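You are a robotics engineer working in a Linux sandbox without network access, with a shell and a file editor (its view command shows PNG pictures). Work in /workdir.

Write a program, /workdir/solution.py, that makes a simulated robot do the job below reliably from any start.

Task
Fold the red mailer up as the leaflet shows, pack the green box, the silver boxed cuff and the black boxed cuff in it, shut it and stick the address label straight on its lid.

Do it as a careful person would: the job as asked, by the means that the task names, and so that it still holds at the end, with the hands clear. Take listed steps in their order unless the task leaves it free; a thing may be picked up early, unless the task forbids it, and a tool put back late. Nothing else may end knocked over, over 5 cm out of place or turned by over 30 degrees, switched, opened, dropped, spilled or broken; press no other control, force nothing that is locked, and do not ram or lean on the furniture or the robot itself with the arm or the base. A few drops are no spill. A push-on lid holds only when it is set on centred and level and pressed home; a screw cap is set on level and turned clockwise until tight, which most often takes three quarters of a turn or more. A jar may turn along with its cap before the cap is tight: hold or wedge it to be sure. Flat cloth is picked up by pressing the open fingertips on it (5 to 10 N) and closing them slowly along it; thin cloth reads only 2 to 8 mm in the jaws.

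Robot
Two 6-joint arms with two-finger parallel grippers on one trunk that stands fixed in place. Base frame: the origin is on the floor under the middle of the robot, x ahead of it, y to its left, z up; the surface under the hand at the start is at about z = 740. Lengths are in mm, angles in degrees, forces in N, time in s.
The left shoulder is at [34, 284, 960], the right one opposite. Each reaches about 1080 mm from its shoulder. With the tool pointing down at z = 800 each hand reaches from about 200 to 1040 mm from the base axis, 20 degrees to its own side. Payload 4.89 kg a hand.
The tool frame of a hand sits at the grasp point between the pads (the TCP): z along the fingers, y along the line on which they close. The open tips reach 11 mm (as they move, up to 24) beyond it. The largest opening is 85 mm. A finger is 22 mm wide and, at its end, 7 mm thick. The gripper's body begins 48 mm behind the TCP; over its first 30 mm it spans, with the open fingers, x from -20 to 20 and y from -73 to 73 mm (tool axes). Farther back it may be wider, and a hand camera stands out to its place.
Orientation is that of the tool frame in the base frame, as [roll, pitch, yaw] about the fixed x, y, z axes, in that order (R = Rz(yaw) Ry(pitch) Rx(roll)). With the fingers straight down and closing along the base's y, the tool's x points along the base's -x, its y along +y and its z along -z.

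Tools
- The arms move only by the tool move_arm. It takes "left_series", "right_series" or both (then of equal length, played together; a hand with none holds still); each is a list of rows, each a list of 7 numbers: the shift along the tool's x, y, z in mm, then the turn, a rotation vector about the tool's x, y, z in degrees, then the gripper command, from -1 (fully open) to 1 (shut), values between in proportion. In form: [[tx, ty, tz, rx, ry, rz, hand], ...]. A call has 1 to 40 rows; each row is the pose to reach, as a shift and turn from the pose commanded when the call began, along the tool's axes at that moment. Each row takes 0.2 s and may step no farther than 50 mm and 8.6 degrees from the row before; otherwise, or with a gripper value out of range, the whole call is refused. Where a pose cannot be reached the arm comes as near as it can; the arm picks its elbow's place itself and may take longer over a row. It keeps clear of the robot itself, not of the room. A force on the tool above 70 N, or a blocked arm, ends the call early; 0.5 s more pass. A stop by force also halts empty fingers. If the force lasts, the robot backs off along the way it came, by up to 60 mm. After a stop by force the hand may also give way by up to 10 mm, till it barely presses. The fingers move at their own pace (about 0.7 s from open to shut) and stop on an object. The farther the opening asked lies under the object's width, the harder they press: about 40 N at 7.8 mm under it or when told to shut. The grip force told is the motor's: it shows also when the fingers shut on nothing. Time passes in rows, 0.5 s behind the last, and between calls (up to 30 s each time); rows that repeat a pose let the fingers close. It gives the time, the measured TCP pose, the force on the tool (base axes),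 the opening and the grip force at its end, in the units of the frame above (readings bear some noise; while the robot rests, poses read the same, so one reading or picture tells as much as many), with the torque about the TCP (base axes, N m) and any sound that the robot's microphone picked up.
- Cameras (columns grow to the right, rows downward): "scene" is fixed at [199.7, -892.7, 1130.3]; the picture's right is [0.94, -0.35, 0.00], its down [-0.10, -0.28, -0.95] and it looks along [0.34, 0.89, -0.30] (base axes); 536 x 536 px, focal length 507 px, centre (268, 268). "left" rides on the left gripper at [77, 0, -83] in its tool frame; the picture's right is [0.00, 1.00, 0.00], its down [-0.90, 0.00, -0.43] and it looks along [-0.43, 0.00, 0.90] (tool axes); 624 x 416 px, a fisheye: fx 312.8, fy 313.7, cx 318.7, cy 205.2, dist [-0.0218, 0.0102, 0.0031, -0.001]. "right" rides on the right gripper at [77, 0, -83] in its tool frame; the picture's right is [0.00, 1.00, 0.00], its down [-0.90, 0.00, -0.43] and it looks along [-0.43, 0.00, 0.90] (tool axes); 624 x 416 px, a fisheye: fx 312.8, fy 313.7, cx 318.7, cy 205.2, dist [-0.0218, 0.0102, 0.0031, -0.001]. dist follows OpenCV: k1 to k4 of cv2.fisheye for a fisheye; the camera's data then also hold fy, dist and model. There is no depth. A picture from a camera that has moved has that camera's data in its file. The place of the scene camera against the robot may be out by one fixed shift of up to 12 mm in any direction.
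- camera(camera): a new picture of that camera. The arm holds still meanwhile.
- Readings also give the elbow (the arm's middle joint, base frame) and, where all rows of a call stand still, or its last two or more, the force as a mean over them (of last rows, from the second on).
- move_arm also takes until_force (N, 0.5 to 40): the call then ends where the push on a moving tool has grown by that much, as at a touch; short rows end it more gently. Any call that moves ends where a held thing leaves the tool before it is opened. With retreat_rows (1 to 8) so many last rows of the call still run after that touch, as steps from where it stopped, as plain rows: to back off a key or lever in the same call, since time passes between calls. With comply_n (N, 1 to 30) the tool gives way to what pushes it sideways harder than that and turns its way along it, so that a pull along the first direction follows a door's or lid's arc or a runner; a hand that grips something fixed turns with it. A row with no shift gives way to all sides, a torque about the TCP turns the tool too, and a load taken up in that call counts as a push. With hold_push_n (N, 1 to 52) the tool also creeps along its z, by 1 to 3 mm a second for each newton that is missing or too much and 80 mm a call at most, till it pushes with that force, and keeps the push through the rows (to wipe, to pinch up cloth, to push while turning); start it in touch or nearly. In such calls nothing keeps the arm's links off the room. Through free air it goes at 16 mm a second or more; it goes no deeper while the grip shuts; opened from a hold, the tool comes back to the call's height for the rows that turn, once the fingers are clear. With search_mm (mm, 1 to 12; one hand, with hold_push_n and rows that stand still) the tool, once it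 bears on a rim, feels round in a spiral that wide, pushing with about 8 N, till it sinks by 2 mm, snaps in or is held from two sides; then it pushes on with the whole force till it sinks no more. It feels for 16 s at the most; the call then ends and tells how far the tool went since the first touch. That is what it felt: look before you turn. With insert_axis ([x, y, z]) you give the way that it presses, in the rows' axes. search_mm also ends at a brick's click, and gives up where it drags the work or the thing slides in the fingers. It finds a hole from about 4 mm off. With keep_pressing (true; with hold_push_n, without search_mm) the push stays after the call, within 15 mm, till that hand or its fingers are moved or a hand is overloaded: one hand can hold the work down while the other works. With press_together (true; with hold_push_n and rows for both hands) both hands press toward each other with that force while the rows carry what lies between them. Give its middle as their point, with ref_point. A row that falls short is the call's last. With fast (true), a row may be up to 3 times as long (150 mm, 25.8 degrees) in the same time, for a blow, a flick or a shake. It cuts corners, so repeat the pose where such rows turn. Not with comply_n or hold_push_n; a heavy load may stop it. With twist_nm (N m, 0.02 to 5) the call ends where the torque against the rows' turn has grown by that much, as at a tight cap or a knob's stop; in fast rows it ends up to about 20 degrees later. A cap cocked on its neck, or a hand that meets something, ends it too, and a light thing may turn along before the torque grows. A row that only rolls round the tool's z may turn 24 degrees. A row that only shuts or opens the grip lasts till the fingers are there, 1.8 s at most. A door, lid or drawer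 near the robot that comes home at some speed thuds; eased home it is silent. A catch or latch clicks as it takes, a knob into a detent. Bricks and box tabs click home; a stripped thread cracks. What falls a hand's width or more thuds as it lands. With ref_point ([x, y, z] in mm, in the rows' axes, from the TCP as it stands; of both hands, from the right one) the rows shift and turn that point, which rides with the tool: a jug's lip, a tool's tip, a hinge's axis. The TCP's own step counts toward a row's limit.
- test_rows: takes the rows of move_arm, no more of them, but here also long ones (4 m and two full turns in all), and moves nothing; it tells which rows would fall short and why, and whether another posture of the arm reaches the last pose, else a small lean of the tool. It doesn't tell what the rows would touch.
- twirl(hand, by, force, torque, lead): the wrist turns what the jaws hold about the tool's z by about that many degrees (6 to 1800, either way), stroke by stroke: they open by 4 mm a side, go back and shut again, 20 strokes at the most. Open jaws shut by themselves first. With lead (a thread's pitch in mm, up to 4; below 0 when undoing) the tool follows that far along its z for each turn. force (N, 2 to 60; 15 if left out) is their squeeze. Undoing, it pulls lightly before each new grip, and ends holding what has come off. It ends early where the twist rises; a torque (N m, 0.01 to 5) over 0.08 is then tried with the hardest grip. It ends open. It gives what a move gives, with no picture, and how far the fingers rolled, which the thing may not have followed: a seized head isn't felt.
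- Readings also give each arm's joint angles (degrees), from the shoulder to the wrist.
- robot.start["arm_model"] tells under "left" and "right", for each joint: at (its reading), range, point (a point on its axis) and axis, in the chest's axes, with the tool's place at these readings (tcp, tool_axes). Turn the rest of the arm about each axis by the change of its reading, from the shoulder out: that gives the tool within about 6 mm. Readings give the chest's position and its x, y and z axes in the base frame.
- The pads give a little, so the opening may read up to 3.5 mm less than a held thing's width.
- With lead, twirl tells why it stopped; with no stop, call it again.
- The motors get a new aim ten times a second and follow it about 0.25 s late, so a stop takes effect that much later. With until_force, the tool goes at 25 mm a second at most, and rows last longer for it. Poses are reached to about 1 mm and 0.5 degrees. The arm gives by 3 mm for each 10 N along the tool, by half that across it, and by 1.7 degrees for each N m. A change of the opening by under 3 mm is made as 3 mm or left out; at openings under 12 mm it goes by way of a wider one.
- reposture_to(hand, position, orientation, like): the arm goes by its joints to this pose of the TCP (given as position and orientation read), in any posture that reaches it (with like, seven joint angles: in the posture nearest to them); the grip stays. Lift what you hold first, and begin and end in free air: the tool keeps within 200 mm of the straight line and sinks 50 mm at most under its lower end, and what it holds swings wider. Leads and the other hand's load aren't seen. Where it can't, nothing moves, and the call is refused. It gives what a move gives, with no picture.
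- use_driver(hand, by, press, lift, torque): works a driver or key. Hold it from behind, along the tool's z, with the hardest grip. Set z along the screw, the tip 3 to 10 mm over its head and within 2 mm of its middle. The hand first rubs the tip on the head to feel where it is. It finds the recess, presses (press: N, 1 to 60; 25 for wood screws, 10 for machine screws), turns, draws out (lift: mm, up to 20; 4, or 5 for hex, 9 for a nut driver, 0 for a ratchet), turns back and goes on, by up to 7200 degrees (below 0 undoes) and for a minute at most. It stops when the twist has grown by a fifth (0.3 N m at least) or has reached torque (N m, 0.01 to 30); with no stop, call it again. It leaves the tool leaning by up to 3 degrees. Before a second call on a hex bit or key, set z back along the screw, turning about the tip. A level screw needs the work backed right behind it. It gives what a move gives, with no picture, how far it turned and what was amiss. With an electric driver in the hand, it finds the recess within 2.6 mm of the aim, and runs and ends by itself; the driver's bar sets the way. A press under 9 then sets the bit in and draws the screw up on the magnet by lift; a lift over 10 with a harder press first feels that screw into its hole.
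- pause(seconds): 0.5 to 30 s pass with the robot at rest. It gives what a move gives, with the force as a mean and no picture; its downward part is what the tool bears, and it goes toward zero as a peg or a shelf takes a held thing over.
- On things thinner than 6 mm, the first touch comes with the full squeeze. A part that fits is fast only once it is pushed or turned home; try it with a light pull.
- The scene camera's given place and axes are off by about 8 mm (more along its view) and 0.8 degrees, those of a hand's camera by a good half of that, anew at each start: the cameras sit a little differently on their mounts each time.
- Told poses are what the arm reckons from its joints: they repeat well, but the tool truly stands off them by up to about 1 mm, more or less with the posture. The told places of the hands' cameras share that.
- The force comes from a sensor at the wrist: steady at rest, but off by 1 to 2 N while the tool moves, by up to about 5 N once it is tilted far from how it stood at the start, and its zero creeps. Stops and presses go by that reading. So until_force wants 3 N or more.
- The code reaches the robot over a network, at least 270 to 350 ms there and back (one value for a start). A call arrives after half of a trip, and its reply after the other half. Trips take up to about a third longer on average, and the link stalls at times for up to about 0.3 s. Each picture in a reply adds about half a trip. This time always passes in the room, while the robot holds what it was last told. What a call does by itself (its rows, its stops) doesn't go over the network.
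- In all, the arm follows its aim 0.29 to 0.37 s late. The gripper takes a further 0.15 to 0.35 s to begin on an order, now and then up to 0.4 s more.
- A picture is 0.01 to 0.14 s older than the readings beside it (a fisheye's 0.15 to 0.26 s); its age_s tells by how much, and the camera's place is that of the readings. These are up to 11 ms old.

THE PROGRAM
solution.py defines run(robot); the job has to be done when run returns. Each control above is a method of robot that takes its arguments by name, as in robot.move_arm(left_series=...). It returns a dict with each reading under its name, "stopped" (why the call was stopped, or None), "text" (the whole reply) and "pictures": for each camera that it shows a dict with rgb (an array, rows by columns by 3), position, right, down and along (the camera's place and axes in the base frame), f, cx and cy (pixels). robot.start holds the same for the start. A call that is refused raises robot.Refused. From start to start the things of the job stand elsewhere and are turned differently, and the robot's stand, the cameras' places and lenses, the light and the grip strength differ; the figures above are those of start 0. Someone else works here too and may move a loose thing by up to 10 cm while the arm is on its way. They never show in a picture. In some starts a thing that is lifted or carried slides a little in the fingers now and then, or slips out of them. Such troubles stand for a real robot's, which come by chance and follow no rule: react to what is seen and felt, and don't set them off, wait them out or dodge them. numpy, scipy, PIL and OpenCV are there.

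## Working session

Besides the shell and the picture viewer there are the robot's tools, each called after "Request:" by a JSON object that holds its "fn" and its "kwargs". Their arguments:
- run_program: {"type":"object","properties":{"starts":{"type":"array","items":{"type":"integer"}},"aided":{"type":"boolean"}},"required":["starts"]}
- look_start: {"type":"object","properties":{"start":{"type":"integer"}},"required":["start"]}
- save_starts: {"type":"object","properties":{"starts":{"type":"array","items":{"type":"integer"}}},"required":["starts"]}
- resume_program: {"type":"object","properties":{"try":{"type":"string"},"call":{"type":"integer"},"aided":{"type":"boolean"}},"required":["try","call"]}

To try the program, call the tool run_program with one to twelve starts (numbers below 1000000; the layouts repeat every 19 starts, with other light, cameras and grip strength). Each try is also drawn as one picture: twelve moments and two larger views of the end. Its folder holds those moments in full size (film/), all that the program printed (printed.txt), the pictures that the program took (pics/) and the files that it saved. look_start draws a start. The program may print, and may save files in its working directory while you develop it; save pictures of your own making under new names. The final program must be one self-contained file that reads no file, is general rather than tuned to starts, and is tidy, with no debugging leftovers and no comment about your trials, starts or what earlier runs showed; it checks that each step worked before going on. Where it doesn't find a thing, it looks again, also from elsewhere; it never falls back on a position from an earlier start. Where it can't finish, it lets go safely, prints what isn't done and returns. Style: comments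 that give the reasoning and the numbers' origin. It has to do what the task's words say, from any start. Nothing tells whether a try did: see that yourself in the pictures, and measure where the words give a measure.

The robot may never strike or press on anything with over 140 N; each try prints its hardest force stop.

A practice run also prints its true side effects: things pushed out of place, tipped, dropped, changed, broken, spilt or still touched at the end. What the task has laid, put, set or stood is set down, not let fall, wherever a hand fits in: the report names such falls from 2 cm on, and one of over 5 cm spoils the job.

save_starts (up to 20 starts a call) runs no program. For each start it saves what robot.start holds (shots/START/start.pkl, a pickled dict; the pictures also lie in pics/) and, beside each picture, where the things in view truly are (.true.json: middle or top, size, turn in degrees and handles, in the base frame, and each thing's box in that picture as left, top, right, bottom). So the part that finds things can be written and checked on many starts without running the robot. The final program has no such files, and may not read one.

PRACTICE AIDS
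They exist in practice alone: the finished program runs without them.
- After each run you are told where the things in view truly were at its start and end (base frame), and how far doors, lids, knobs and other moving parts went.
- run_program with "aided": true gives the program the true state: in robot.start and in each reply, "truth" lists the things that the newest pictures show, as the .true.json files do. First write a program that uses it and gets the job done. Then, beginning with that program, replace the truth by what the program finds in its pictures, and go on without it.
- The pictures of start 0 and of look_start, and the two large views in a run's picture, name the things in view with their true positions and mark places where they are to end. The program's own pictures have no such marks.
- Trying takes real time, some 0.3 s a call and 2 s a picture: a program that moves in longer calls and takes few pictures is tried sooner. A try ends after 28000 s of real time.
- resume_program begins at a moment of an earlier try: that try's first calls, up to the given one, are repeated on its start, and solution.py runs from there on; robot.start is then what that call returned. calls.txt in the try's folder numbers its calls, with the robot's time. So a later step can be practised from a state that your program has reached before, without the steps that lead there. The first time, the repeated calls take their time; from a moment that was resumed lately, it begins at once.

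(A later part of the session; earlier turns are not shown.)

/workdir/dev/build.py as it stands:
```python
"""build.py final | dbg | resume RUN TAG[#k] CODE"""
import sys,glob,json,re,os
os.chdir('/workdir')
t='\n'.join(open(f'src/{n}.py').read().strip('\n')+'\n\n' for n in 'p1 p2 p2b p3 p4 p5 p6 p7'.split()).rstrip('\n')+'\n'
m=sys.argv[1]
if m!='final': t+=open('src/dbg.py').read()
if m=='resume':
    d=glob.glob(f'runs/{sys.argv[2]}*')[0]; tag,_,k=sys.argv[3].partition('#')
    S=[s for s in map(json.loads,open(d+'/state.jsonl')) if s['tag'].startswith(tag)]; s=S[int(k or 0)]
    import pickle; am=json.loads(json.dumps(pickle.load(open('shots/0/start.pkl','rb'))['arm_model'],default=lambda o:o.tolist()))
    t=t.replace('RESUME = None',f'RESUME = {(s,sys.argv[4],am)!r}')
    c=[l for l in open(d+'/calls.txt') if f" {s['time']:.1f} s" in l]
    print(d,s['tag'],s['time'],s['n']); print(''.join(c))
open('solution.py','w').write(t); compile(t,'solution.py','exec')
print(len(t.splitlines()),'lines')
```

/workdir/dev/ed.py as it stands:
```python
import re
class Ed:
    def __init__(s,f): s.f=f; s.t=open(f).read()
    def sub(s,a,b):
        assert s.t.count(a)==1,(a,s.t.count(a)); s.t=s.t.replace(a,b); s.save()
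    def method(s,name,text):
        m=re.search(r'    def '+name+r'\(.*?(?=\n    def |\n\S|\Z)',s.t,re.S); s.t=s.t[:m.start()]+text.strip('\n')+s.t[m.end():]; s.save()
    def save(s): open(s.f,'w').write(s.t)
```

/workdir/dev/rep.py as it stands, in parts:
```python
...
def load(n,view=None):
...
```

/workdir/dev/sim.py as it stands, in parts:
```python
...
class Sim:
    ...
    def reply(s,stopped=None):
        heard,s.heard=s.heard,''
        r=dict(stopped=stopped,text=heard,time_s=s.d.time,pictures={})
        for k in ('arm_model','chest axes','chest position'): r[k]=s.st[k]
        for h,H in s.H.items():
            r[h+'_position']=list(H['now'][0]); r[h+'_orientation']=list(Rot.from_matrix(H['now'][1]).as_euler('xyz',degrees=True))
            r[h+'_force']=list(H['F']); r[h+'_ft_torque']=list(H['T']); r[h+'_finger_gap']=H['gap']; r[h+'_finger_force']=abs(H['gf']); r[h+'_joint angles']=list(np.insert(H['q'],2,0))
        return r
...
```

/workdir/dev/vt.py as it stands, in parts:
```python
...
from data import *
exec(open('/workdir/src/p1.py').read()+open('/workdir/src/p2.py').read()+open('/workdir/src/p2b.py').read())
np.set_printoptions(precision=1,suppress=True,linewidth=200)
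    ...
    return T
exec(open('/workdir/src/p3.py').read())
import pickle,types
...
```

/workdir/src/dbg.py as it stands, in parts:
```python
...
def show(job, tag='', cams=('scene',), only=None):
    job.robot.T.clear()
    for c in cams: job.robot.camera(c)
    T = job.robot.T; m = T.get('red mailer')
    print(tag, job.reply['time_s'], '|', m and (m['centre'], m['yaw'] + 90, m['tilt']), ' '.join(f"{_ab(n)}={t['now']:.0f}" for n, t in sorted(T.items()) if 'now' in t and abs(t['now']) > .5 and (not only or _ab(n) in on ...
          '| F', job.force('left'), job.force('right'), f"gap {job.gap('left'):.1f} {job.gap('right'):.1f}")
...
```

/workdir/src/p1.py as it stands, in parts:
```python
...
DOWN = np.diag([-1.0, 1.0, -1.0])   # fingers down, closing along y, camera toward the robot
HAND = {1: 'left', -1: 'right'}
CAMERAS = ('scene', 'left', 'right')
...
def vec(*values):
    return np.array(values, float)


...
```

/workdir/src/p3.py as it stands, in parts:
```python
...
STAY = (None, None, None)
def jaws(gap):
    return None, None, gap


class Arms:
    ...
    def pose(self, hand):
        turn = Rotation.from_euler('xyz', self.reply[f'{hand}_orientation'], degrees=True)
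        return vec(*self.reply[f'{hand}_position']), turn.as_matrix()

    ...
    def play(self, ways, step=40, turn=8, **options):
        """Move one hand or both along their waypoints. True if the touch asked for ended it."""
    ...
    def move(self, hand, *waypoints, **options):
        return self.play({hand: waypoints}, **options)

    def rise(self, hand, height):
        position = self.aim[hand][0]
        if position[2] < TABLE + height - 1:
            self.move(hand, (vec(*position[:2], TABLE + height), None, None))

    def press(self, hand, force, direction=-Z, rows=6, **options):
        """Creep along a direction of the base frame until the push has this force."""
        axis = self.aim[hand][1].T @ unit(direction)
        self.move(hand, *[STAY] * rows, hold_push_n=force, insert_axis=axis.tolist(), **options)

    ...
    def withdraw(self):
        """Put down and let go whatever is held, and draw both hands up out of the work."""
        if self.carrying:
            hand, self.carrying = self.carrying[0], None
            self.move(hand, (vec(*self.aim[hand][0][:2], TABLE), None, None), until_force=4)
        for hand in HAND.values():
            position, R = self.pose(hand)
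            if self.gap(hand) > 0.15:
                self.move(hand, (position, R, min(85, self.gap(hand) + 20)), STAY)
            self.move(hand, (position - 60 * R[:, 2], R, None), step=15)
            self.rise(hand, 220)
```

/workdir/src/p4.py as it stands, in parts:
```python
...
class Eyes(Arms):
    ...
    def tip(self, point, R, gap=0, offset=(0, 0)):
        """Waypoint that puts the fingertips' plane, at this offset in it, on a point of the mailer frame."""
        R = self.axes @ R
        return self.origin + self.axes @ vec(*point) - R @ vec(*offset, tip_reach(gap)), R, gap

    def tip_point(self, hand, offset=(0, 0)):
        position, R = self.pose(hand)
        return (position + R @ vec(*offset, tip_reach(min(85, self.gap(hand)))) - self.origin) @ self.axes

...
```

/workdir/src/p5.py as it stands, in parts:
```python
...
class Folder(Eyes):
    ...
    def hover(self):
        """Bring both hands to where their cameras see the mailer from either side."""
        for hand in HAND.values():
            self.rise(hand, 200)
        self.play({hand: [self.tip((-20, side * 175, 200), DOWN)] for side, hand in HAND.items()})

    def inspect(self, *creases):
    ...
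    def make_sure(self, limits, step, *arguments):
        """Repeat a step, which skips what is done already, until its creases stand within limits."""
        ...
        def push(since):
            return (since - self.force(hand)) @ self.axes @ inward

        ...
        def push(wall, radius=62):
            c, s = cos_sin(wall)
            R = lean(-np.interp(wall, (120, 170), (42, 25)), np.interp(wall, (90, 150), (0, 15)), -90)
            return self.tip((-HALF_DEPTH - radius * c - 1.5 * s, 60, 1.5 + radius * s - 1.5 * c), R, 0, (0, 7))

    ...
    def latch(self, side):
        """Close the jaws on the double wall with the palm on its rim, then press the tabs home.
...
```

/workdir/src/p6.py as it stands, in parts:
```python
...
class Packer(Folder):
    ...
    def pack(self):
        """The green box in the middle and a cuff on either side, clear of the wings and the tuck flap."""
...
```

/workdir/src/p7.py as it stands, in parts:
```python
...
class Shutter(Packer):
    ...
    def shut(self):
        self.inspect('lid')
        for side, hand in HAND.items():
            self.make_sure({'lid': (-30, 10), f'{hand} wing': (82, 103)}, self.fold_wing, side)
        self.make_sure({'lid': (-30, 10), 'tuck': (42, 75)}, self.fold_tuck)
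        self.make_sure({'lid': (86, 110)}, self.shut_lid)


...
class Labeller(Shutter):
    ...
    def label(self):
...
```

```bash
cd /workdir && cut -c1-210 runs/082_start8/log.txt
```

```text
  t=534.7 inspect/hover l n=1 p=[487.7   2.1 964.4] F=[-0.7 -0.7  0. ] gap=0.0    
  t=534.7 inspect/hover r n=1 p=[ 478.8 -348.7  963.6] F=[0.9 0.3 0.6] gap=0.0    
LOOK t=534.7 place=[ 503.3 -173.4   -1.6] err=[0.3 0.6 0.4] tilt=0 agree=0.94 seen: ro=51 b=80 l=-18 | true: lbe=86 lfe=85 lwt=1 rbe=82 rfe=86 riw=70 rlw=3 row=51 rwt=32
== fold_side -1 t=534.7 call=4
  t=541.9 fold_side r n=2 p=[ 476.6 -402.9  914.4] F=[ 0.3 -0.1  0.7] gap=0.0    
  t=543.4 fold_side/hold_lid/take_tuck/rise l n=3 p=[ 486.9    2.4 1070.3] F=[-0.7 -0.5  0.2] gap=0.0    
  t=547.1 fold_side/hold_lid/take_tuck l n=14 p=[ 698.9 -113.3 1038.1] F=[ 0.9 -2.8  1. ] gap=85.2    
LOOK t=547.1 place=[ 503.7 -172.5   -1.7] err=[0.7 1.5 0.3] tilt=0 agree=0.88 seen:  | true: fw=88 l=-19 rbe=82 rfe=86 riw=70 rlw=3 row=51 rwt=32 tf=1
  t=550.2 fold_side/hold_lid/take_tuck l n=2 p=[ 668.9 -157.   980.2] F=[ 1.  -2.7  0.9] gap=85.2    
  t=552.1 fold_side/hold_lid/take_tuck l n=1 p=[ 668.7 -157.   980. ] F=[ 0.4 -2.8  0.4] gap=20.4    
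  t=553.8 fold_side/hold_lid/take_tuck/pinch l n=2 p=[ 668.7 -157.   980. ] F=[ 0.6 -2.6  0.5] gap=3.3    
  t=556.8 fold_side/hold_lid/take_tuck l n=10 p=[ 570.8 -155.3 1002.7] F=[ 0.7 -2.   2. ] gap=2.7    
  t=558.9 fold_side/hold_lid/press l n=6 p=[ 571.8 -154.6 1002.2] F=[ 0.9 -2.8 20. ] gap=3.3 {'hold_push_n': 20, 'keep_pressing': True}   
LOOK t=558.9 place=[ 501.  -174.6   -1.2] err=[-0.  -0.6 -0.2] tilt=0 agree=0.86 seen:  | true: bw=92 l=-5 rbe=88 rfe=85 riw=70 rlw=2 row=49 rwt=32 tf=4
  t=564.9 fold_side r n=17 p=[ 498.  -277.7  836.5] F=[ 0.3 -4.4 -0.8] gap=85.2    
  t=566.8 fold_side r n=2 p=[ 497.8 -280.3  834.8] F=[0.5 0.2 0. ] gap=64.5    
  t=569.2 fold_side r n=8 p=[ 498.1 -271.8  808.7] F=[1.3 0.5 1.1] gap=38.7    
== latch -1 t=569.2 call=21
  t=572.7 fold_side/latch r n=10 p=[ 497.7 -283.4  797.4] F=[ 1.1  3.  -1.2] gap=15.9    
  t=574.8 fold_side/latch r n=6 p=[ 497.8 -284.1  775.3] F=[-3.   3.8 15.9] gap=15.3    
  t=576.3 fold_side/latch r n=1 p=[ 498.  -284.3  775. ] F=[-2.4  3.3 20.4] gap=9.3    
  t=578.4 fold_side/latch/press r n=6 p=[ 499.  -284.3  774.9] F=[-1.9  1.3 30.5] gap=9.3 {'hold_push_n': 30}   
  t=579.5 fold_side/latch r n=1 p=[ 498.9 -284.3  775. ] F=[4.9 2.7 1.5] gap=9.3    
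  t=581.6 fold_side/latch r n=2 p=[ 498.3 -284.3  776.3] F=[ 0.7 -0.3  3.3] gap=24.3    
  t=584.2 fold_side/latch/press r n=8 p=[ 498.  -284.1  774.3] F=[-9.2 -1.5 46.5] gap=24.3 {'hold_push_n': 48}   
  t=585.7 fold_side/latch/rise r n=3 p=[ 499.2 -283.8  869.1] F=[ 0.6 -0.3  0.2] gap=24.3    
  t=586.8 fold_side/latch/release_lid l n=1 p=[ 571.5 -154.7 1001.3] F=[ 0.7 -5.8 10.8] gap=2.7    
  t=589.3 fold_side/latch/release_lid l n=2 p=[ 571.5 -154.3 1001. ] F=[ 0.1 -2.4  0.3] gap=60.9    
  t=593.5 fold_side/latch/release_lid l n=16 p=[ 526.3   55.2 1092.2] F=[-0.1 -1.   0.3] gap=0.0    
!! latch(-1,): the tabs do not click
!! fold_side(-1,): the tabs do not click
  t=595.2 withdraw l n=4 p=[ 526.4   53.7 1151.7] F=[-0.5 -0.1  0. ] gap=0.0    
  t=596.5 withdraw r n=2 p=[ 499.6 -283.5  868.4] F=[ 0.4 -0.1  0.7] gap=44.4    
  t=598.2 withdraw r n=4 p=[ 501.  -283.4  929. ] F=[ 0.4 -0.1  0.3] gap=44.4    
  t=599.3 withdraw/rise r n=1 p=[ 500.1 -282.4  958.9] F=[ 0.4  0.  -0.2] gap=44.4    
  t=601.4 inspect/hover l n=6 p=[485.    1.1 963.6] F=[ 0.  -0.5  0.9] gap=0.0    
  t=601.4 inspect/hover r n=6 p=[ 478.2 -348.1  964.2] F=[0.7 0.1 0.5] gap=0.0    
LOOK t=601.4 place=[ 500.7 -172.    -0.5] err=[ 0.7  1.  -0.5] tilt=0 agree=0.84 seen: ro=51 b=82 l=-14 | true: lbe=86 lfe=85 lwt=1 rbe=82 rfe=85 riw=73 rlw=1 row=51 rwt=41
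== fold_side -1 t=601.4 call=40
  t=608.0 fold_side r n=2 p=[ 479.  -401.3  914.3] F=[0.3 0.  0.7] gap=0.0    
  t=609.6 fold_side/hold_lid/take_tuck/rise l n=3 p=[ 484.8    0.8 1069.5] F=[-0.8 -0.5 -0.1] gap=0.0    
  t=613.3 fold_side/hold_lid/take_tuck l n=14 p=[ 667.6 -108.8 1049.6] F=[ 0.4 -2.6  0.8] gap=85.2    
LOOK t=613.3 place=[ 501.1 -171.3   -0.6] err=[ 1.1  1.7 -0.6] tilt=0 agree=0.82 seen:  | true: fw=87 l=-15 rbe=82 rfe=85 riw=73 rlw=1 row=51 rwt=41 tf=2
  t=616.3 fold_side/hold_lid/take_tuck l n=2 p=[ 644.5 -154.2  987.4] F=[ 1.1 -2.8  0.6] gap=85.2    
  t=618.4 fold_side/hold_lid/take_tuck l n=1 p=[ 644.8 -154.   987.3] F=[ 0.7 -2.8  0.6] gap=19.5    
  t=620.3 fold_side/hold_lid/take_tuck/pinch l n=2 p=[ 644.8 -154.   987.3] F=[ 0.8 -2.7  1. ] gap=2.7    
  t=622.8 fold_side/hold_lid/take_tuck l n=8 p=[ 568.  -152.6 1001.1] F=[ 0.8 -1.5  2.7] gap=2.7    
  t=624.9 fold_side/hold_lid/press l n=6 p=[ 569.1 -152.6 1000.9] F=[ 1.8 -1.5 19.3] gap=2.7 {'hold_push_n': 20, 'keep_pressing': True}   
LOOK t=624.9 place=[ 499.7 -172.4   -0.4] err=[ 0.7 -0.4 -0.4] tilt=0 agree=0.73 seen:  | true: bw=92 l=-5 rbe=88 rfe=85 riw=73 rlw=1 row=49 rwt=41 tf=3
  t=630.9 fold_side r n=17 p=[ 498.1 -275.6  835.7] F=[ 0.3 -5.7 -1.6] gap=85.2    
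  t=632.2 fold_side r n=2 p=[ 498.4 -278.2  833.6] F=[ 0.8 -1.5 -1.4] gap=64.8    
  t=634.7 fold_side r n=8 p=[ 499.  -266.9  818.7] F=[-4.8  4.4 28.9] gap=51.6    
== latch -1 t=634.7 call=57
  t=636.9 fold_side/latch r n=10 p=[ 499.5 -264.2  794.7] F=[0.  2.8 5.2] gap=74.1  stopped in row 5 (right hand): the held thing left the tool;  
  t=639.2 fold_side/latch r n=7 p=[ 499.8 -277.   805.1] F=[ 0.  16.4 16.7] gap=77.1    
!! latch(-1,): the inner wall does not go in
!! fold_side(-1,): the inner wall does not go in
  t=641.2 withdraw l n=2 p=[ 567. -154.  989.] F=[ 1.9 -4.1  6. ] gap=22.8    
  t=642.9 withdraw l n=4 p=[ 568.3 -119.2 1035.5] F=[ 1.2 -2.7 -0.1] gap=23.1    
  t=644.2 withdraw r n=2 p=[ 500.2 -281.4  803.1] F=[0.3 0.4 2.1] gap=86.4    
  t=646.0 withdraw r n=4 p=[ 500.6 -281.2  862.8] F=[ 0.8  0.  -0.4] gap=85.2    
  t=647.5 withdraw/rise r n=3 p=[ 500.6 -281.4  960.5] F=[ 0.4 -0.2 -0.3] gap=85.2    
  t=651.1 inspect/hover l n=13 p=[481.8   3.5 970. ] F=[ 2.1  1.7 13.8] gap=8.7    
  t=651.1 inspect/hover r n=13 p=[ 479.6 -346.9  965. ] F=[0.5 0.1 0.2] gap=0.0    
!! look('right outer', 'back', 'lid'): the mailer does not look as it should
  t=663.7 inspect l n=3 p=[ 441.3   58.5 1061.6] F=[ 0.  -1.1 -0.2] gap=85.2    
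  t=663.7 inspect r n=3 p=[ 438.9 -401.4 1062.3] F=[0.8 0.1 0.1] gap=84.9    
!! look('front', 'back', 'lid', 'right outer'): the mailer does not look as it should
```

View /workdir/runs/082_start8/film.png

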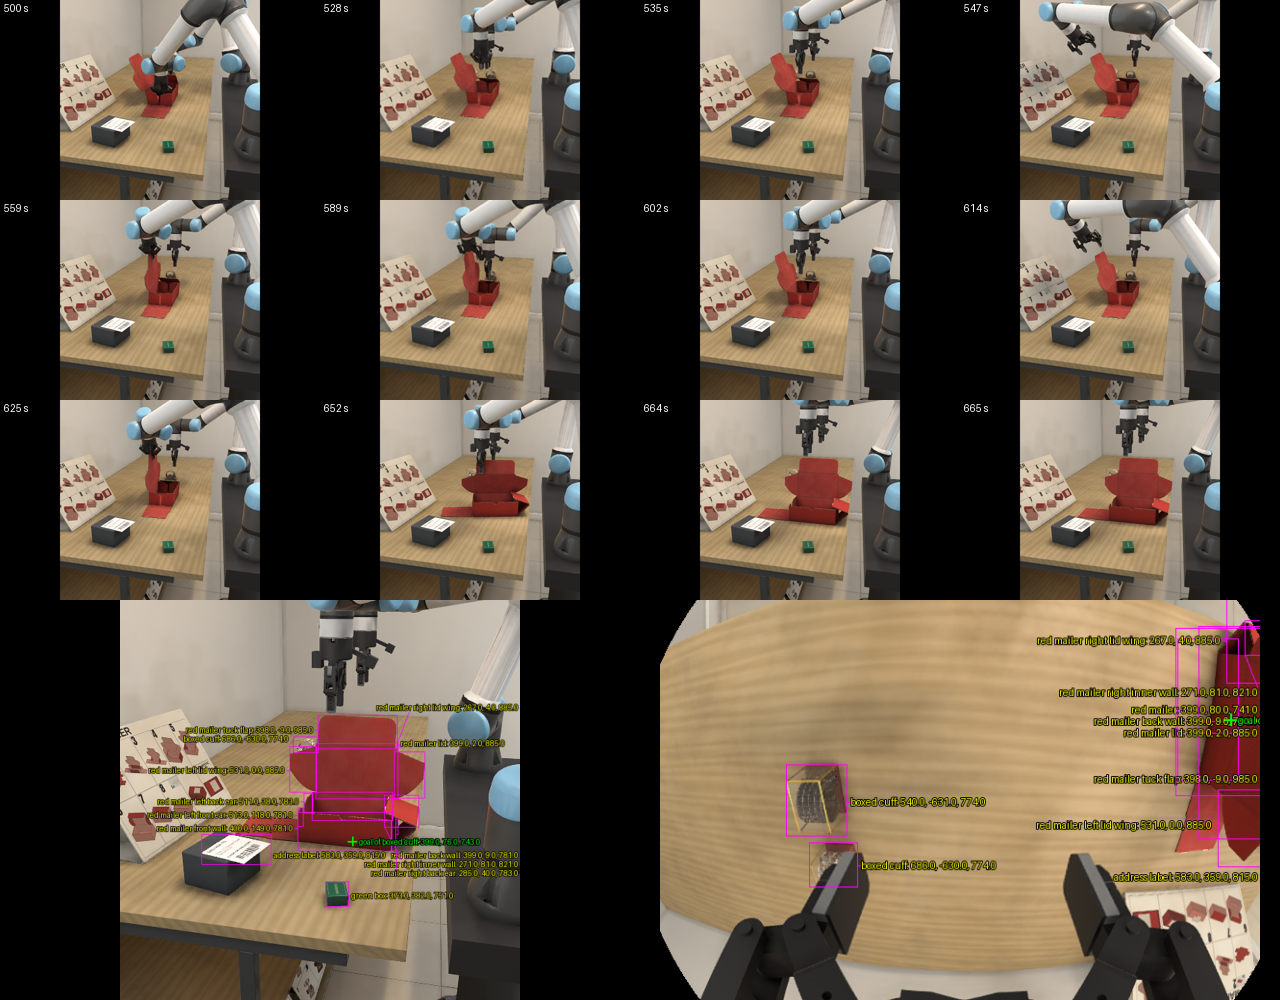

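```bash
cd /workdir && cat > /tmp/c.py <<'EOF'
job.place=vec(501,-174.6,-1.2); side=-1; hand='right'; self=job
def S(t): show(job,t,('scene','right','left')); print('      click',job.clicks, 'tip',job.tip_point('right'))
job.aim['right']=self.tip((0, side * 116, 46), DOWN, 38, (0, side * 19))
S('start')
for height, gap in ((26, 38), (30, 24), (34, 15)):
    self.move(hand, self.tip((0, side * 116.5, height), DOWN, gap, (0, side * gap / 2)),STAY, step=5); S(f'{height} {gap}')
self.move(hand, self.tip((0, side * 109.5, 6), DOWN, 15), step=5); S('down')
self.move(hand, jaws(0)); S('pinch')
self.press(hand, 30); S('30')
self.move(hand, (*self.pose(hand), None)); self.move(hand, jaws(24), STAY); S('open')
self.press(hand, 48, rows=8); S('48')
EOF
python dev/build.py resume 082_start8 'latch' "$(cat /tmp/c.py)"; grep -n " 569.2 s" runs/082_start8/calls.txt
```

```text
runs/082_start8 latch -1 569.2 21
329 569.2 s move_arm

1742 lines
329:329 569.2 s move_arm
```

Request:
{"fn": "resume_program", "kwargs": {"try": "082_start8", "call": 329, "aided": true}}

```text
start 8: the program ran to its end; ended at 599 s after 36 calls; force stops 0; side effects: po mailer flap is still touched; po mailer right roll is still touched; picture: runs/083_start8/film.png
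truly, at the start (base frame, mm): red mailer middle [398.0, 69.0, 741.0], turned -110.0 degrees; green box middle [373.0, 382.0, 751.0], turned 106.0 degrees; red mailer inside top [401.0, 67.0, 743.0], turned -110.0 degrees; boxed cuff middle [654.0, -167.0, 774.0], turned -14.0 degrees; boxed cuff middle [561.0, -337.0, 774.0], turned 150.0 degrees; address label middle [583.0, 359.0, 815.0], turned -103.0 degrees; label feeder middle [616.0, 352.0, 777.0], turned -103.0 degrees; red mailer left inner wall middle [478.0, 293.0, 741.0], turned to 0.0 degrees (shut 90.0, open 0.0); red mailer right lid wing middle [551.0, -127.0, 741.0], turned to 0.0 degrees (shut 90.0, open 0.0); red mailer left wall top middle [464.0, 253.0, 741.0], turned to 0.0 degrees (shut 90.0, open 0.0); red mailer left back ear middle [544.0, 165.0, 741.0], turned to 0.0 degrees (shut 90.0, open 0.0); red mailer left outer wall middle [449.0, 213.0, 741.0], turned to -0.0 degrees (shut 90.0, open 0.0); red mailer tuck flap middle [690.0, -37.0, 741.0], turned to -0.0 degrees (shut 90.0, open 0.0); red mailer lid middle [596.0, -3.0, 741.0], turned to -0.0 degrees (shut 90.0, open 0.0); red mailer right back ear middle [448.0, -99.0, 741.0], turned to 0.0 degrees (shut 90.0, open 0.0); red mailer left lid wing middle [640.0, 121.0, 741.0], turned to 0.0 degrees (shut 90.0, open 0.0)
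truly, at the end (base frame, mm): red mailer middle [500.0, -174.0, 741.0], turned -91.0 degrees; green box middle [373.0, 382.0, 751.0], turned 106.0 degrees; red mailer inside top [504.0, -174.0, 743.0], turned -91.0 degrees; boxed cuff middle [686.0, -630.0, 774.0], turned 0.0 degrees; boxed cuff middle [540.0, -631.0, 774.0], turned -180.0 degrees; address label middle [583.0, 359.0, 815.0], turned -103.0 degrees; red mailer right inner wall middle [498.0, -281.0, 781.0], turned to 85.7 degrees (shut 90.0, open 0.0); red mailer right outer wall middle [498.0, -288.0, 781.0], turned to 90.0 degrees (shut 90.0, open 0.0); red mailer tuck flap middle [570.0, -176.0, 986.0], turned to 3.1 degrees (shut 90.0, open 0.0); red mailer right front ear middle [460.0, -283.0, 781.0], turned to 89.6 degrees (shut 90.0, open 0.0); red mailer right wall top middle [498.0, -284.0, 820.0], turned to 94.6 degrees (shut 90.0, open 0.0); red mailer lid middle [568.0, -176.0, 885.0], turned to -3.3 degrees (shut 90.0, open 0.0); red mailer back wall middle [566.0, -176.0, 781.0], turned to 91.0 degrees (shut 90.0, open 0.0); red mailer front wall middle [433.0, -173.0, 781.0], turned to 88.0 degrees (shut 90.0, open 0.0); red mailer right lid wing middle [565.0, -308.0, 886.0], turned to 0.9 degrees (shut 90.0, open 0.0); red mailer left lid wing middle [571.0, -44.0, 886.0], turned to 0.0 degrees (shut 90.0, open 0.0)
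truly, parts that move: red mailer left inner wall turns from 90 (shut) to 0 (open) degrees: 0 at the start, 0 to 0 on the way, 0 at the end; red mailer right lid wing turns from 90 (shut) to 0 (open) degrees: 0 at the start, -2.2 to 3.3 on the way, 0.9 at the end; red mailer left wall top turns from 90 (shut) to 0 (open) degrees: 0 at the start, 0 to 0.6 on the way, 0.6 at the end; red mailer left back ear turns from 90 (shut) to 0 (open) degrees: 0 at the start, 0 to 85.7 on the way, 85.7 at the end; red mailer left outer wall turns from 90 (shut) to 0 (open) degrees: -0 at the start, -0 to -0 on the way, -0 at the end; red mailer tuck flap turns from 90 (shut) to 0 (open) degrees: -0 at the start, -0 to 4 on the way, 3.1 at the end; red mailer lid turns from 90 (shut) to 0 (open) degrees: -0 at the start, -19.1 to -0 on the way, -3.3 at the end; red mailer right back ear turns from 90 (shut) to 0 (open) degrees: 0 at the start, 0 to 89.6 on the way, 89.6 at the end
start 569.2 | ([500.0, -174.0, 741.0], -1.0, 0) bw=91 fw=87 l=-4 rbe=90 rfe=90 riw=98 row=89 rwt=44 tf=4 | F [ 1.6 -2.2 19.5] [1.3 0.5 1.1] gap 2.7 38.7
      click 0 tip [ -1.1 -97.5  45.9]
26 38 572.8 | ([500.0, -174.0, 741.0], -1.0, 0) bw=91 fw=87 l=-4 rfe=90 riw=106 row=89 rwt=48 tf=4 | F [ 1.6 -1.9 19.3] [1.1 0.6 1.4] gap 2.7 38.7
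      click 0 tip [ -0.9 -97.9  26.1]
30 24 575.8 | ([500.0, -174.0, 741.0], -1.0, 0) bw=91 fw=87 l=-4 rfe=90 riw=118 row=90 rwt=48 tf=4 | F [ 1.6 -2.1 19.3] [0.8 1.5 0.1] gap 2.7 24.0
      click 0 tip [  -0.8 -105.    29.7]
34 15 578.8 | ([500.0, -174.0, 742.0], -1.0, 0) bw=91 fw=87 l=-4 rfe=90 riw=124 row=90 rwt=51 tf=4 | F [ 1.4 -2.1 19.5] [ 0.3  3.5 -1.3] gap 2.7 15.9
      click 0 tip [  -1.2 -108.7   32.7]
down 582.3 | ([500.0, -174.0, 741.0], -1.0, 0) bw=91 fw=87 l=-4 rfe=90 riw=109 rlw=1 row=90 rwt=68 tf=4 | F [ 1.5 -2.6 19. ] [-2.6  3.6 15.7] gap 2.7 15.3
      click 0 tip [  -1.1 -109.8   10.7]
pinch 585.2 | ([500.0, -174.0, 742.0], -1.0, 0) bw=91 fw=87 l=-4 rfe=90 riw=111 rlw=1 row=90 rwt=69 tf=3 | F [ 1.7 -2.6 18.5] [-2.8  2.2 14.1] gap 2.7 9.3
      click 0 tip [  -0.5 -109.9   10.5]
30 588.8 | ([501.0, -174.0, 741.0], -1.0, 0) bw=91 fw=87 l=-4 rfe=90 riw=110 rlw=1 row=90 rwt=70 tf=3 | F [ 1.1 -3.  19.3] [-8.   0.5 26.9] gap 2.7 9.3
      click 0 tip [   0.7 -109.9   10.3]
open 593.5 | ([500.0, -174.0, 741.0], -1.0, 0) bw=91 fw=87 l=-4 rfe=90 riw=105 rlw=1 row=90 rwt=74 tf=3 | F [ 1.3 -2.4 19.9] [ 0.4 -0.4  2.5] gap 2.7 24.3
      click 0 tip [  -0.  -109.8   11.2]
48 597.5 | ([500.0, -174.0, 741.0], -1.0, 0) bw=91 fw=88 l=-3 rfe=90 riw=86 rlw=1 row=90 rwt=95 tf=3 | F [ 1.6 -3.6 18.7] [-11.5  -0.7  48.6] gap 2.7 24.3
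      click 1 tip [  -0.2 -109.2    8.4]
end 597.5 calls 36
```

```bash
cd /workdir && cat > /tmp/c.py <<'EOF'
job.place=vec(501,-174.6,-1.2); side=-1; hand='right'; self=job
def S(t): show(job,t,('right',),('riw','row','rwt')); print('      click',job.clicks, 'tip',job.tip_point('right'))
job.aim['right']=self.tip((0, side * 116, 46), DOWN, 38, (0, side * 19))
self.move(hand, *[self.tip((0, side * 116.5, height), DOWN, gap, (0, side * gap / 2)) for height, gap in (
    (26, 38), (28, 30), (30, 24), (32, 19), (34, 15), (34, 15))], step=5)
self.move(hand, self.tip((0, side * 109.5, 6), DOWN, 15), step=5)
self.move(hand, jaws(0))
self.press(hand, 35); S('35')
self.move(hand, jaws(16), STAY); S('open')
self.press(hand, 48, rows=8); S('48')
self.move(hand, jaws(24), STAY); self.rise(hand,130); S('up')
EOF
python dev/build.py resume 082_start8 'latch' "$(cat /tmp/c.py)"
```

```text
runs/082_start8 latch -1 569.2 21
329 569.2 s move_arm

1742 lines
```

Request:
{"fn": "resume_program", "kwargs": {"try": "082_start8", "call": 329, "aided": true}}

```text
start 8: the program ran to its end; ended at 588 s after 10 calls; force stops 0; side effects: po mailer flap is still touched; picture: runs/084_start8/film.png
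truly, at the start (base frame, mm): red mailer middle [398.0, 69.0, 741.0], turned -110.0 degrees; green box middle [373.0, 382.0, 751.0], turned 106.0 degrees; red mailer inside top [401.0, 67.0, 743.0], turned -110.0 degrees; boxed cuff middle [654.0, -167.0, 774.0], turned -14.0 degrees; boxed cuff middle [561.0, -337.0, 774.0], turned 150.0 degrees; address label middle [583.0, 359.0, 815.0], turned -103.0 degrees; label feeder middle [616.0, 352.0, 777.0], turned -103.0 degrees; red mailer left inner wall middle [478.0, 293.0, 741.0], turned to 0.0 degrees (shut 90.0, open 0.0); red mailer right lid wing middle [551.0, -127.0, 741.0], turned to 0.0 degrees (shut 90.0, open 0.0); red mailer left wall top middle [464.0, 253.0, 741.0], turned to 0.0 degrees (shut 90.0, open 0.0); red mailer left back ear middle [544.0, 165.0, 741.0], turned to 0.0 degrees (shut 90.0, open 0.0); red mailer left outer wall middle [449.0, 213.0, 741.0], turned to -0.0 degrees (shut 90.0, open 0.0); red mailer tuck flap middle [690.0, -37.0, 741.0], turned to -0.0 degrees (shut 90.0, open 0.0); red mailer lid middle [596.0, -3.0, 741.0], turned to -0.0 degrees (shut 90.0, open 0.0); red mailer right back ear middle [448.0, -99.0, 741.0], turned to 0.0 degrees (shut 90.0, open 0.0); red mailer left lid wing middle [640.0, 121.0, 741.0], turned to 0.0 degrees (shut 90.0, open 0.0)
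truly, at the end (base frame, mm): red mailer middle [500.0, -174.0, 741.0], turned -91.0 degrees; green box middle [373.0, 382.0, 751.0], turned 106.0 degrees; red mailer inside top [504.0, -174.0, 743.0], turned -91.0 degrees; boxed cuff middle [686.0, -630.0, 774.0], turned 0.0 degrees; boxed cuff middle [540.0, -631.0, 774.0], turned -180.0 degrees; address label middle [583.0, 359.0, 815.0], turned -103.0 degrees; red mailer right inner wall middle [498.0, -280.0, 781.0], turned to 85.7 degrees (shut 90.0, open 0.0); red mailer right outer wall middle [498.0, -288.0, 781.0], turned to 89.7 degrees (shut 90.0, open 0.0); red mailer tuck flap middle [571.0, -176.0, 986.0], turned to 3.3 degrees (shut 90.0, open 0.0); red mailer right front ear middle [460.0, -283.0, 781.0], turned to 89.6 degrees (shut 90.0, open 0.0); red mailer right wall top middle [498.0, -284.0, 820.0], turned to 93.7 degrees (shut 90.0, open 0.0); red mailer lid middle [569.0, -176.0, 885.0], turned to -3.7 degrees (shut 90.0, open 0.0); red mailer back wall middle [566.0, -176.0, 781.0], turned to 91.0 degrees (shut 90.0, open 0.0); red mailer front wall middle [433.0, -173.0, 781.0], turned to 88.0 degrees (shut 90.0, open 0.0); red mailer right lid wing middle [565.0, -308.0, 886.0], turned to 0.9 degrees (shut 90.0, open 0.0); red mailer left lid wing middle [572.0, -44.0, 886.0], turned to 0.0 degrees (shut 90.0, open 0.0)
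truly, parts that move: red mailer left inner wall turns from 90 (shut) to 0 (open) degrees: 0 at the start, 0 to 0 on the way, 0 at the end; red mailer right lid wing turns from 90 (shut) to 0 (open) degrees: 0 at the start, 0 to 0.9 on the way, 0.9 at the end; red mailer left wall top turns from 90 (shut) to 0 (open) degrees: 0 at the start, 0 to 0 on the way, 0 at the end; red mailer left back ear turns from 90 (shut) to 0 (open) degrees: 0 at the start, 0 to 0 on the way, 0 at the end; red mailer left outer wall turns from 90 (shut) to 0 (open) degrees: -0 at the start, -0 to -0 on the way, -0 at the end; red mailer tuck flap turns from 90 (shut) to 0 (open) degrees: -0 at the start, -0 to 3.6 on the way, 3.3 at the end; red mailer lid turns from 90 (shut) to 0 (open) degrees: -0 at the start, -4.1 to -0 on the way, -3.7 at the end; red mailer right back ear turns from 90 (shut) to 0 (open) degrees: 0 at the start, 0 to 90.1 on the way, 89.6 at the end
35 578.4 | ([501.0, -174.0, 741.0], -1.0, 0) riw=108 row=90 rwt=72 | F [ 1.3 -3.1 19.4] [-5.5  0.8 35.5] gap 2.7 9.3
      click 0 tip [   0.3 -109.9   10.3]
open 581.9 | ([500.0, -174.0, 741.0], -1.0, 0) riw=100 row=90 rwt=80 | F [ 1.4 -2.6 20. ] [ 0.  -0.3  2.1] gap 2.7 16.5
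      click 1 tip [  -0.  -109.9   10.5]
48 584.9 | ([500.0, -174.0, 741.0], -1.0, 0) riw=86 row=90 rwt=95 | F [ 1.8 -3.7 18.7] [-11.9   1.1  48.5] gap 2.7 16.5
      click 1 tip [   0.3 -109.1    8.2]
Traceback (most recent call last):
  File "solution.py", line 1738, in run
    p.start = {'arm_model': RESUME[2], **p.start}; job = Labeller(p); restore(job, RESUME[0]); globals()['job'] = job; exec(RESUME[1], globals())
                                                                                                                       ~~~~^^^^^^^^^^^^^^^^^^^^^^
  File "<string>", line 11, in <module>
  File "solution.py", line 622, in move
    return self.play({hand: waypoints}, **options)
           ~~~~~~~~~^^^^^^^^^^^^^^^^^^^^^^^^^^^^^^
  File "solution.py", line 617, in play
    raise Trouble(f'the {hand} hand cannot reach its goal')
<run_path>.Trouble: the right hand cannot reach its goal

end 588.1 calls 10
```

```bash
cd /workdir && cat > /tmp/c.py <<'EOF'
job.place=vec(501,-174.6,-1.2); side=-1; hand='right'; self=job
def S(t): show(job,t,('right',),('riw','row','rwt')); print('      click',job.clicks, 'tip',job.tip_point('right'))
job.aim['right']=self.tip((0, side * 116, 46), DOWN, 38, (0, side * 19))
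self.move(hand, *[self.tip((0, side * 116.5, height), DOWN, gap, (0, side * gap / 2)) for height, gap in (
    (26, 38), (28, 30), (30, 24), (32, 19), (34, 15), (34, 15))], step=5)
self.move(hand, self.tip((0, side * 109.5, 6), DOWN, 15), step=5)
self.move(hand, jaws(0))
self.move(hand, *[STAY]*6, *[jaws(14)]*8, hold_push_n=45); S('45'); print(job.reply['text'][:400])
self.rise(hand,130); S('up')
EOF
python dev/build.py resume 082_start8 'latch' "$(cat /tmp/c.py)"
```

```text
runs/082_start8 latch -1 569.2 21
329 569.2 s move_arm

1742 lines
```

Request:
{"fn": "resume_program", "kwargs": {"try": "082_start8", "call": 329, "aided": true}}

```text
start 8: the program ran to its end; ended at 583 s after 7 calls; force stops 0; side effects: po mailer flap is still touched; picture: runs/085_start8/film.png
truly, at the start (base frame, mm): red mailer middle [398.0, 69.0, 741.0], turned -110.0 degrees; green box middle [373.0, 382.0, 751.0], turned 106.0 degrees; red mailer inside top [401.0, 67.0, 743.0], turned -110.0 degrees; boxed cuff middle [654.0, -167.0, 774.0], turned -14.0 degrees; boxed cuff middle [561.0, -337.0, 774.0], turned 150.0 degrees; address label middle [583.0, 359.0, 815.0], turned -103.0 degrees; label feeder middle [616.0, 352.0, 777.0], turned -103.0 degrees; red mailer left inner wall middle [478.0, 293.0, 741.0], turned to 0.0 degrees (shut 90.0, open 0.0); red mailer right lid wing middle [551.0, -127.0, 741.0], turned to 0.0 degrees (shut 90.0, open 0.0); red mailer left wall top middle [464.0, 253.0, 741.0], turned to 0.0 degrees (shut 90.0, open 0.0); red mailer left back ear middle [544.0, 165.0, 741.0], turned to 0.0 degrees (shut 90.0, open 0.0); red mailer left outer wall middle [449.0, 213.0, 741.0], turned to -0.0 degrees (shut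 90.0, open 0.0); red mailer tuck flap middle [690.0, -37.0, 741.0], turned to -0.0 degrees (shut 90.0, open 0.0); red mailer lid middle [596.0, -3.0, 741.0], turned to -0.0 degrees (shut 90.0, open 0.0); red mailer right back ear middle [448.0, -99.0, 741.0], turned to 0.0 degrees (shut 90.0, open 0.0); red mailer left lid wing middle [640.0, 121.0, 741.0], turned to 0.0 degrees (shut 90.0, open 0.0)
truly, at the end (base frame, mm): red mailer middle [501.0, -174.0, 741.0], turned -91.0 degrees; green box middle [373.0, 382.0, 751.0], turned 106.0 degrees; red mailer inside top [505.0, -174.0, 743.0], turned -91.0 degrees; boxed cuff middle [686.0, -630.0, 774.0], turned 0.0 degrees; boxed cuff middle [540.0, -631.0, 774.0], turned -180.0 degrees; address label middle [583.0, 359.0, 815.0], turned -103.0 degrees; red mailer tuck flap middle [571.0, -176.0, 986.0], turned to 3.3 degrees (shut 90.0, open 0.0); red mailer right wall top middle [498.0, -284.0, 820.0], turned to 93.7 degrees (shut 90.0, open 0.0); red mailer right lid wing middle [566.0, -308.0, 886.0], turned to 0.9 degrees (shut 90.0, open 0.0); red mailer right outer wall middle [498.0, -288.0, 781.0], turned to 89.7 degrees (shut 90.0, open 0.0); red mailer right inner wall middle [498.0, -281.0, 781.0], turned to 85.8 degrees (shut 90.0, open 0.0); red mailer right front ear middle [461.0, -284.0, 781.0], turned to 89.6 degrees (shut 90.0, open 0.0); red mailer lid middle [569.0, -176.0, 885.0], turned to -3.7 degrees (shut 90.0, open 0.0); red mailer back wall middle [566.0, -176.0, 781.0], turned to 91.0 degrees (shut 90.0, open 0.0); red mailer front wall middle [433.0, -173.0, 781.0], turned to 88.0 degrees (shut 90.0, open 0.0); red mailer left lid wing middle [571.0, -44.0, 886.0], turned to 0.0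 degrees (shut 90.0, open 0.0)
truly, parts that move: red mailer left inner wall turns from 90 (shut) to 0 (open) degrees: 0 at the start, 0 to 0 on the way, 0 at the end; red mailer right lid wing turns from 90 (shut) to 0 (open) degrees: 0 at the start, 0 to 0.9 on the way, 0.9 at the end; red mailer left wall top turns from 90 (shut) to 0 (open) degrees: 0 at the start, 0 to 0 on the way, 0 at the end; red mailer left back ear turns from 90 (shut) to 0 (open) degrees: 0 at the start, 0 to 0 on the way, 0 at the end; red mailer left outer wall turns from 90 (shut) to 0 (open) degrees: -0 at the start, -0 to -0 on the way, -0 at the end; red mailer tuck flap turns from 90 (shut) to 0 (open) degrees: -0 at the start, -0 to 3.6 on the way, 3.3 at the end; red mailer lid turns from 90 (shut) to 0 (open) degrees: -0 at the start, -4.1 to -0 on the way, -3.7 at the end; red mailer right back ear turns from 90 (shut) to 0 (open) degrees: 0 at the start, 0 to 90.1 on the way, 89.6 at the end
45 580.4 | ([501.0, -174.0, 741.0], -1.0, 0) riw=86 row=90 rwt=95 | F [ 1.6 -3.9 19.1] [-7.3  1.3 45.7] gap 2.7 13.5
      click 1 tip [   0.1 -109.7    8.1]
time_s: 580.4
left_position: [570.6, -154.4, 1001.8]
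left_orientation: [-179.2, -35.7, -91.8]
left_force: [1.6, -3.9, 19.1]
left_mean force: [1.44, -3.74, 18.93]
left_still pressing with: 20
left_ft_torque: [0.03, -0.03, -0.04]
left_finger_gap: 2.7
left_finger_force: 14.6
left_joint angles: [28.7, 29.3, 0.0, 85.6, 133.6, 59.1, 122.4]
left_elbow: [239.0, 314.1, 1331.1]
right_position: [498.5, -284.
up 582.5 | ([501.0, -174.0, 741.0], -1.0, 0) riw=86 row=90 rwt=94 | F [ 1.4 -2.6 20.1] [ 0.3 -0.1  0. ] gap 3.3 13.5
      click 1 tip [   0.6 -110.7  104.8]
end 582.5 calls 7
```

```bash
cd /workdir && cat > /tmp/e.py <<'EOF'
import sys; sys.path.insert(0,'dev')
from ed import Ed
e=Ed('src/p5.py')
e.sub('''        self.move(hand, self.tip((0, side * 109.5, 6), DOWN, 15), step=5)
        self.move(hand, jaws(0))
        self.press(hand, 30)
        self.move(hand, (*self.pose(hand), None))
        # With the jaws open the pads take none of the push.
        self.move(hand, jaws(24), STAY)
        self.press(hand, 48, rows=8)
        self.rise(hand, 130)
''','''        for x in (0, 15, -15):
            self.move(hand, self.tip((x, side * 109.5, 28), DOWN, 15), self.tip((x, side * 109.5, 6), DOWN, 15), step=5)
            self.move(hand, jaws(0))
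            # The pinch brings the tabs over their slots but takes most of the push, so ease it under load.
            self.move(hand, *[STAY] * 6, *[jaws(14)] * 8, hold_push_n=45)
            self.move(hand, self.tip((x, side * 109.5, 28), DOWN, 14))
            if self.clicks:
                break
        self.move(hand, jaws(24))
        self.rise(hand, 130)
''')
e.sub('''        self.play({hand: [self.tip((-20, side * 175, 200), DOWN)] for side, hand in HAND.items()})
''','''        # Across first and then down, since a hand may be above the raised lid.
        self.play({hand: [self.tip((-20, side * 175, z), DOWN) for z in (max(200, self.tip_point(hand)[2]), 200)]
                   for side, hand in HAND.items()})
''')
e=Ed('src/p3.py')
e.sub('''        for hand in HAND.values():
            position, R = self.pose(hand)''','''        # A hand that pins the mailer goes last.
        for hand in sorted(HAND.values(), key=lambda hand: f'{hand}_still pressing with' in self.reply):
            position, R = self.pose(hand)''')
e.sub('''            self.rise(hand, 220)''','''            self.rise(hand, OVER_LID)''')
e=Ed('src/p1.py')
e.sub('''HAND = {1''','''OVER_LID = 330                      # TCP height at which a hand clears the raised lid and the leaflet
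HAND = {1''')
EOF
python /tmp/e.py; grep -n "330\|310" src/p[3-7].py; cat > /tmp/c.py <<'EOF'
job.place=vec(501,-174.6,-1.2); side=-1; hand='right'; self=job
job.angles.update({'back':90,'lid':-1,'tuck':1,'right outer':50,'right rim':35,'right inner':65})
job.aim['right']=self.tip((0, side * 116, 46), DOWN, 38, (0, side * 19))
print([k for k in job.reply if 'still' in k])
job.latch(-1); show(job,'latched')
job.angles.update({'right outer':90,'right rim':92,'right inner':88})
job.inspect('right outer','back','lid')
job.make_sure({'left outer': (84, 96), 'back': (70, 100), 'lid': (-35, 10)}, job.fold_side, 1); show(job,'both',CAMERAS)
job.pack(); job.shut(); job.label(); show(job,'end',CAMERAS)
EOF
python dev/build.py resume 082_start8 'latch' "$(cat /tmp/c.py)"
```

```text
src/p4.py:131:                  for x, y in ((540, 300), (400, 330), (700, 330), (560, 500), (480, 120))]
src/p4.py:133:            # 310 mm clears both the raised lid and the leaflet.
src/p4.py:134:            spot = vec(x, y, TABLE + 310), lean(yaw=yaw), 85
src/p4.py:136:                self.rise(hand, 310)
src/p5.py:30:            self.play({hand: [self.tip((-60, side * 230, 310), DOWN, 85)] for side, hand in HAND.items()})
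src/p5.py:91:        self.rise(hand, 330)
src/p5.py:110:        self.move(hand, self.on_tuck(hand, 0, 0, 60, 90), self.tip((20, side * 230, 330), DOWN))
src/p5.py:322:        self.move('right', top(92, -18, 14), top(92, -18, 14, 50), self.tip((40, -200, 330), DOWN))
src/p6.py:167:        self.move('left', (vec(420, 330, TABLE + 260), DOWN, 85))
src/p7.py:42:        self.move('left', at(-12, 58, 50, 90), self.tip((-20, 230, 330), DOWN))
src/p7.py:67:        self.rise('left', 330)
src/p7.py:146:            self.move('right', above(330))
runs/082_start8 latch -1 569.2 21
329 569.2 s move_arm

1748 lines
```

Request:
{"fn": "resume_program", "kwargs": {"try": "082_start8", "call": 329, "aided": true}}

```text
start 8: the program ran to its end; ended at 849 s after 186 calls; force stops 0; side effects: none; picture: runs/086_start8/film.png
truly, at the start (base frame, mm): red mailer middle [398.0, 69.0, 741.0], turned -110.0 degrees; green box middle [373.0, 382.0, 751.0], turned 106.0 degrees; red mailer inside top [401.0, 67.0, 743.0], turned -110.0 degrees; boxed cuff middle [654.0, -167.0, 774.0], turned -14.0 degrees; boxed cuff middle [561.0, -337.0, 774.0], turned 150.0 degrees; address label middle [583.0, 359.0, 815.0], turned -103.0 degrees; label feeder middle [616.0, 352.0, 777.0], turned -103.0 degrees; red mailer left inner wall middle [478.0, 293.0, 741.0], turned to 0.0 degrees (shut 90.0, open 0.0); red mailer right lid wing middle [551.0, -127.0, 741.0], turned to 0.0 degrees (shut 90.0, open 0.0); red mailer left wall top middle [464.0, 253.0, 741.0], turned to 0.0 degrees (shut 90.0, open 0.0); red mailer left back ear middle [544.0, 165.0, 741.0], turned to 0.0 degrees (shut 90.0, open 0.0); red mailer left outer wall middle [449.0, 213.0, 741.0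], turned to -0.0 degrees (shut 90.0, open 0.0); red mailer tuck flap middle [690.0, -37.0, 741.0], turned to -0.0 degrees (shut 90.0, open 0.0); red mailer lid middle [596.0, -3.0, 741.0], turned to -0.0 degrees (shut 90.0, open 0.0); red mailer right back ear middle [448.0, -99.0, 741.0], turned to 0.0 degrees (shut 90.0, open 0.0); red mailer left lid wing middle [640.0, 121.0, 741.0], turned to 0.0 degrees (shut 90.0, open 0.0)
truly, at the end (base frame, mm): red mailer middle [492.0, -170.0, 741.0], turned -91.0 degrees; green box middle [486.0, -169.0, 754.0], turned 179.0 degrees; red mailer inside top [496.0, -170.0, 743.0], turned -91.0 degrees; boxed cuff middle [686.0, -630.0, 774.0], turned 0.0 degrees; boxed cuff middle [540.0, -631.0, 774.0], turned -180.0 degrees; address label middle [583.0, 359.0, 815.0], turned -103.0 degrees; red mailer tuck flap middle [591.0, -171.0, 983.0], turned to 1.4 degrees (shut 90.0, open 0.0); red mailer right lid wing middle [569.0, -303.0, 884.0], turned to 1.1 degrees (shut 90.0, open 0.0); red mailer right wall top middle [491.0, -280.0, 820.0], turned to 93.5 degrees (shut 90.0, open 0.0); red mailer lid middle [571.0, -171.0, 884.0], turned to -13.0 degrees (shut 90.0, open 0.0); red mailer right outer wall middle [491.0, -284.0, 781.0], turned to 89.7 degrees (shut 90.0, open 0.0); red mailer right inner wall middle [491.0, -277.0, 781.0], turned to 86.0 degrees (shut 90.0, open 0.0); red mailer left lid wing middle [573.0, -39.0, 884.0], turned to -0.3 degrees (shut 90.0, open 0.0); red mailer left wall top middle [493.0, -60.0, 820.0], turned to 93.4 degrees (shut 90.0, open 0.0); red mailer front wall middle [425.0, -169.0, 781.0], turned to 89.4 degrees (shut 90.0, open 0.0); red mailer back wall middle [558.0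, -171.0, 781.0], turned to 90.9 degrees (shut 90.0, open 0.0)
truly, parts that move: red mailer left inner wall turns from 90 (shut) to 0 (open) degrees: 0 at the start, 0 to 109.6 on the way, 86 at the end; red mailer right lid wing turns from 90 (shut) to 0 (open) degrees: 0 at the start, 0 to 1.1 on the way, 1.1 at the end; red mailer left wall top turns from 90 (shut) to 0 (open) degrees: 0 at the start, 0 to 98.1 on the way, 93.4 at the end; red mailer left back ear turns from 90 (shut) to 0 (open) degrees: 0 at the start, 0 to 90.1 on the way, 89.6 at the end; red mailer left outer wall turns from 90 (shut) to 0 (open) degrees: -0 at the start, -0 to 90.3 on the way, 89.7 at the end; red mailer tuck flap turns from 90 (shut) to 0 (open) degrees: -0 at the start, -0 to 4.9 on the way, 1.4 at the end; red mailer lid turns from 90 (shut) to 0 (open) degrees: -0 at the start, -15 to -0 on the way, -13 at the end; red mailer right back ear turns from 90 (shut) to 0 (open) degrees: 0 at the start, 0 to 90.1 on the way, 89.6 at the end
['left_still pressing with']
latched 592.8 | ([499.0, -172.0, 741.0], 0.0, 0) bw=91 fw=88 l=-14 rfe=90 riw=86 rlw=1 row=90 rwt=94 tf=1 | F [-0.2 -0.8  0.6] [ 0.6 -0.1  0.4] gap 0.0 24.0
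both 704.6 | ([492.0, -170.0, 741.0], -1.0, 0) lfe=90 liw=86 low=90 lwt=93 rfe=90 riw=86 rlw=1 row=90 rwt=94 | F [-0.3 -0.6  1. ] [0.6 0.3 0.4] gap 0.0 0.0
Traceback (most recent call last):
  File "solution.py", line 1744, in run
    p.start = {'arm_model': RESUME[2], **p.start}; job = Labeller(p); restore(job, RESUME[0]); globals()['job'] = job; exec(RESUME[1], globals())
                                                                                                                       ~~~~^^^^^^^^^^^^^^^^^^^^^^
  File "<string>", line 9, in <module>
  File "solution.py", line 1691, in wrapped
    try: r = f(self, *a, **k)
             ~^^^^^^^^^^^^^^^
  File "solution.py", line 1401, in pack
    self.put_in(self.green, 12, 0)
    ~~~~~~~~~~~^^^^^^^^^^^^^^^^^^^
  File "solution.py", line 1691, in wrapped
    try: r = f(self, *a, **k)
             ~^^^^^^^^^^^^^^^
  File "solution.py", line 1385, in put_in
    if self.bring(thing, route):
       ~~~~~~~~~~^^^^^^^^^^^^^^
  File "solution.py", line 1691, in wrapped
    try: r = f(self, *a, **k)
             ~^^^^^^^^^^^^^^^
  File "solution.py", line 1301, in bring
    hand, across = thing.hand, self.grasp(thing)
                               ~~~~~~~~~~^^^^^^^
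  File "solution.py", line 1294, in grasp
    raise Trouble(f'the {thing.name} cannot be gripped')
<run_path>.Trouble: the green box cannot be gripped

end 848.8 calls 186
```

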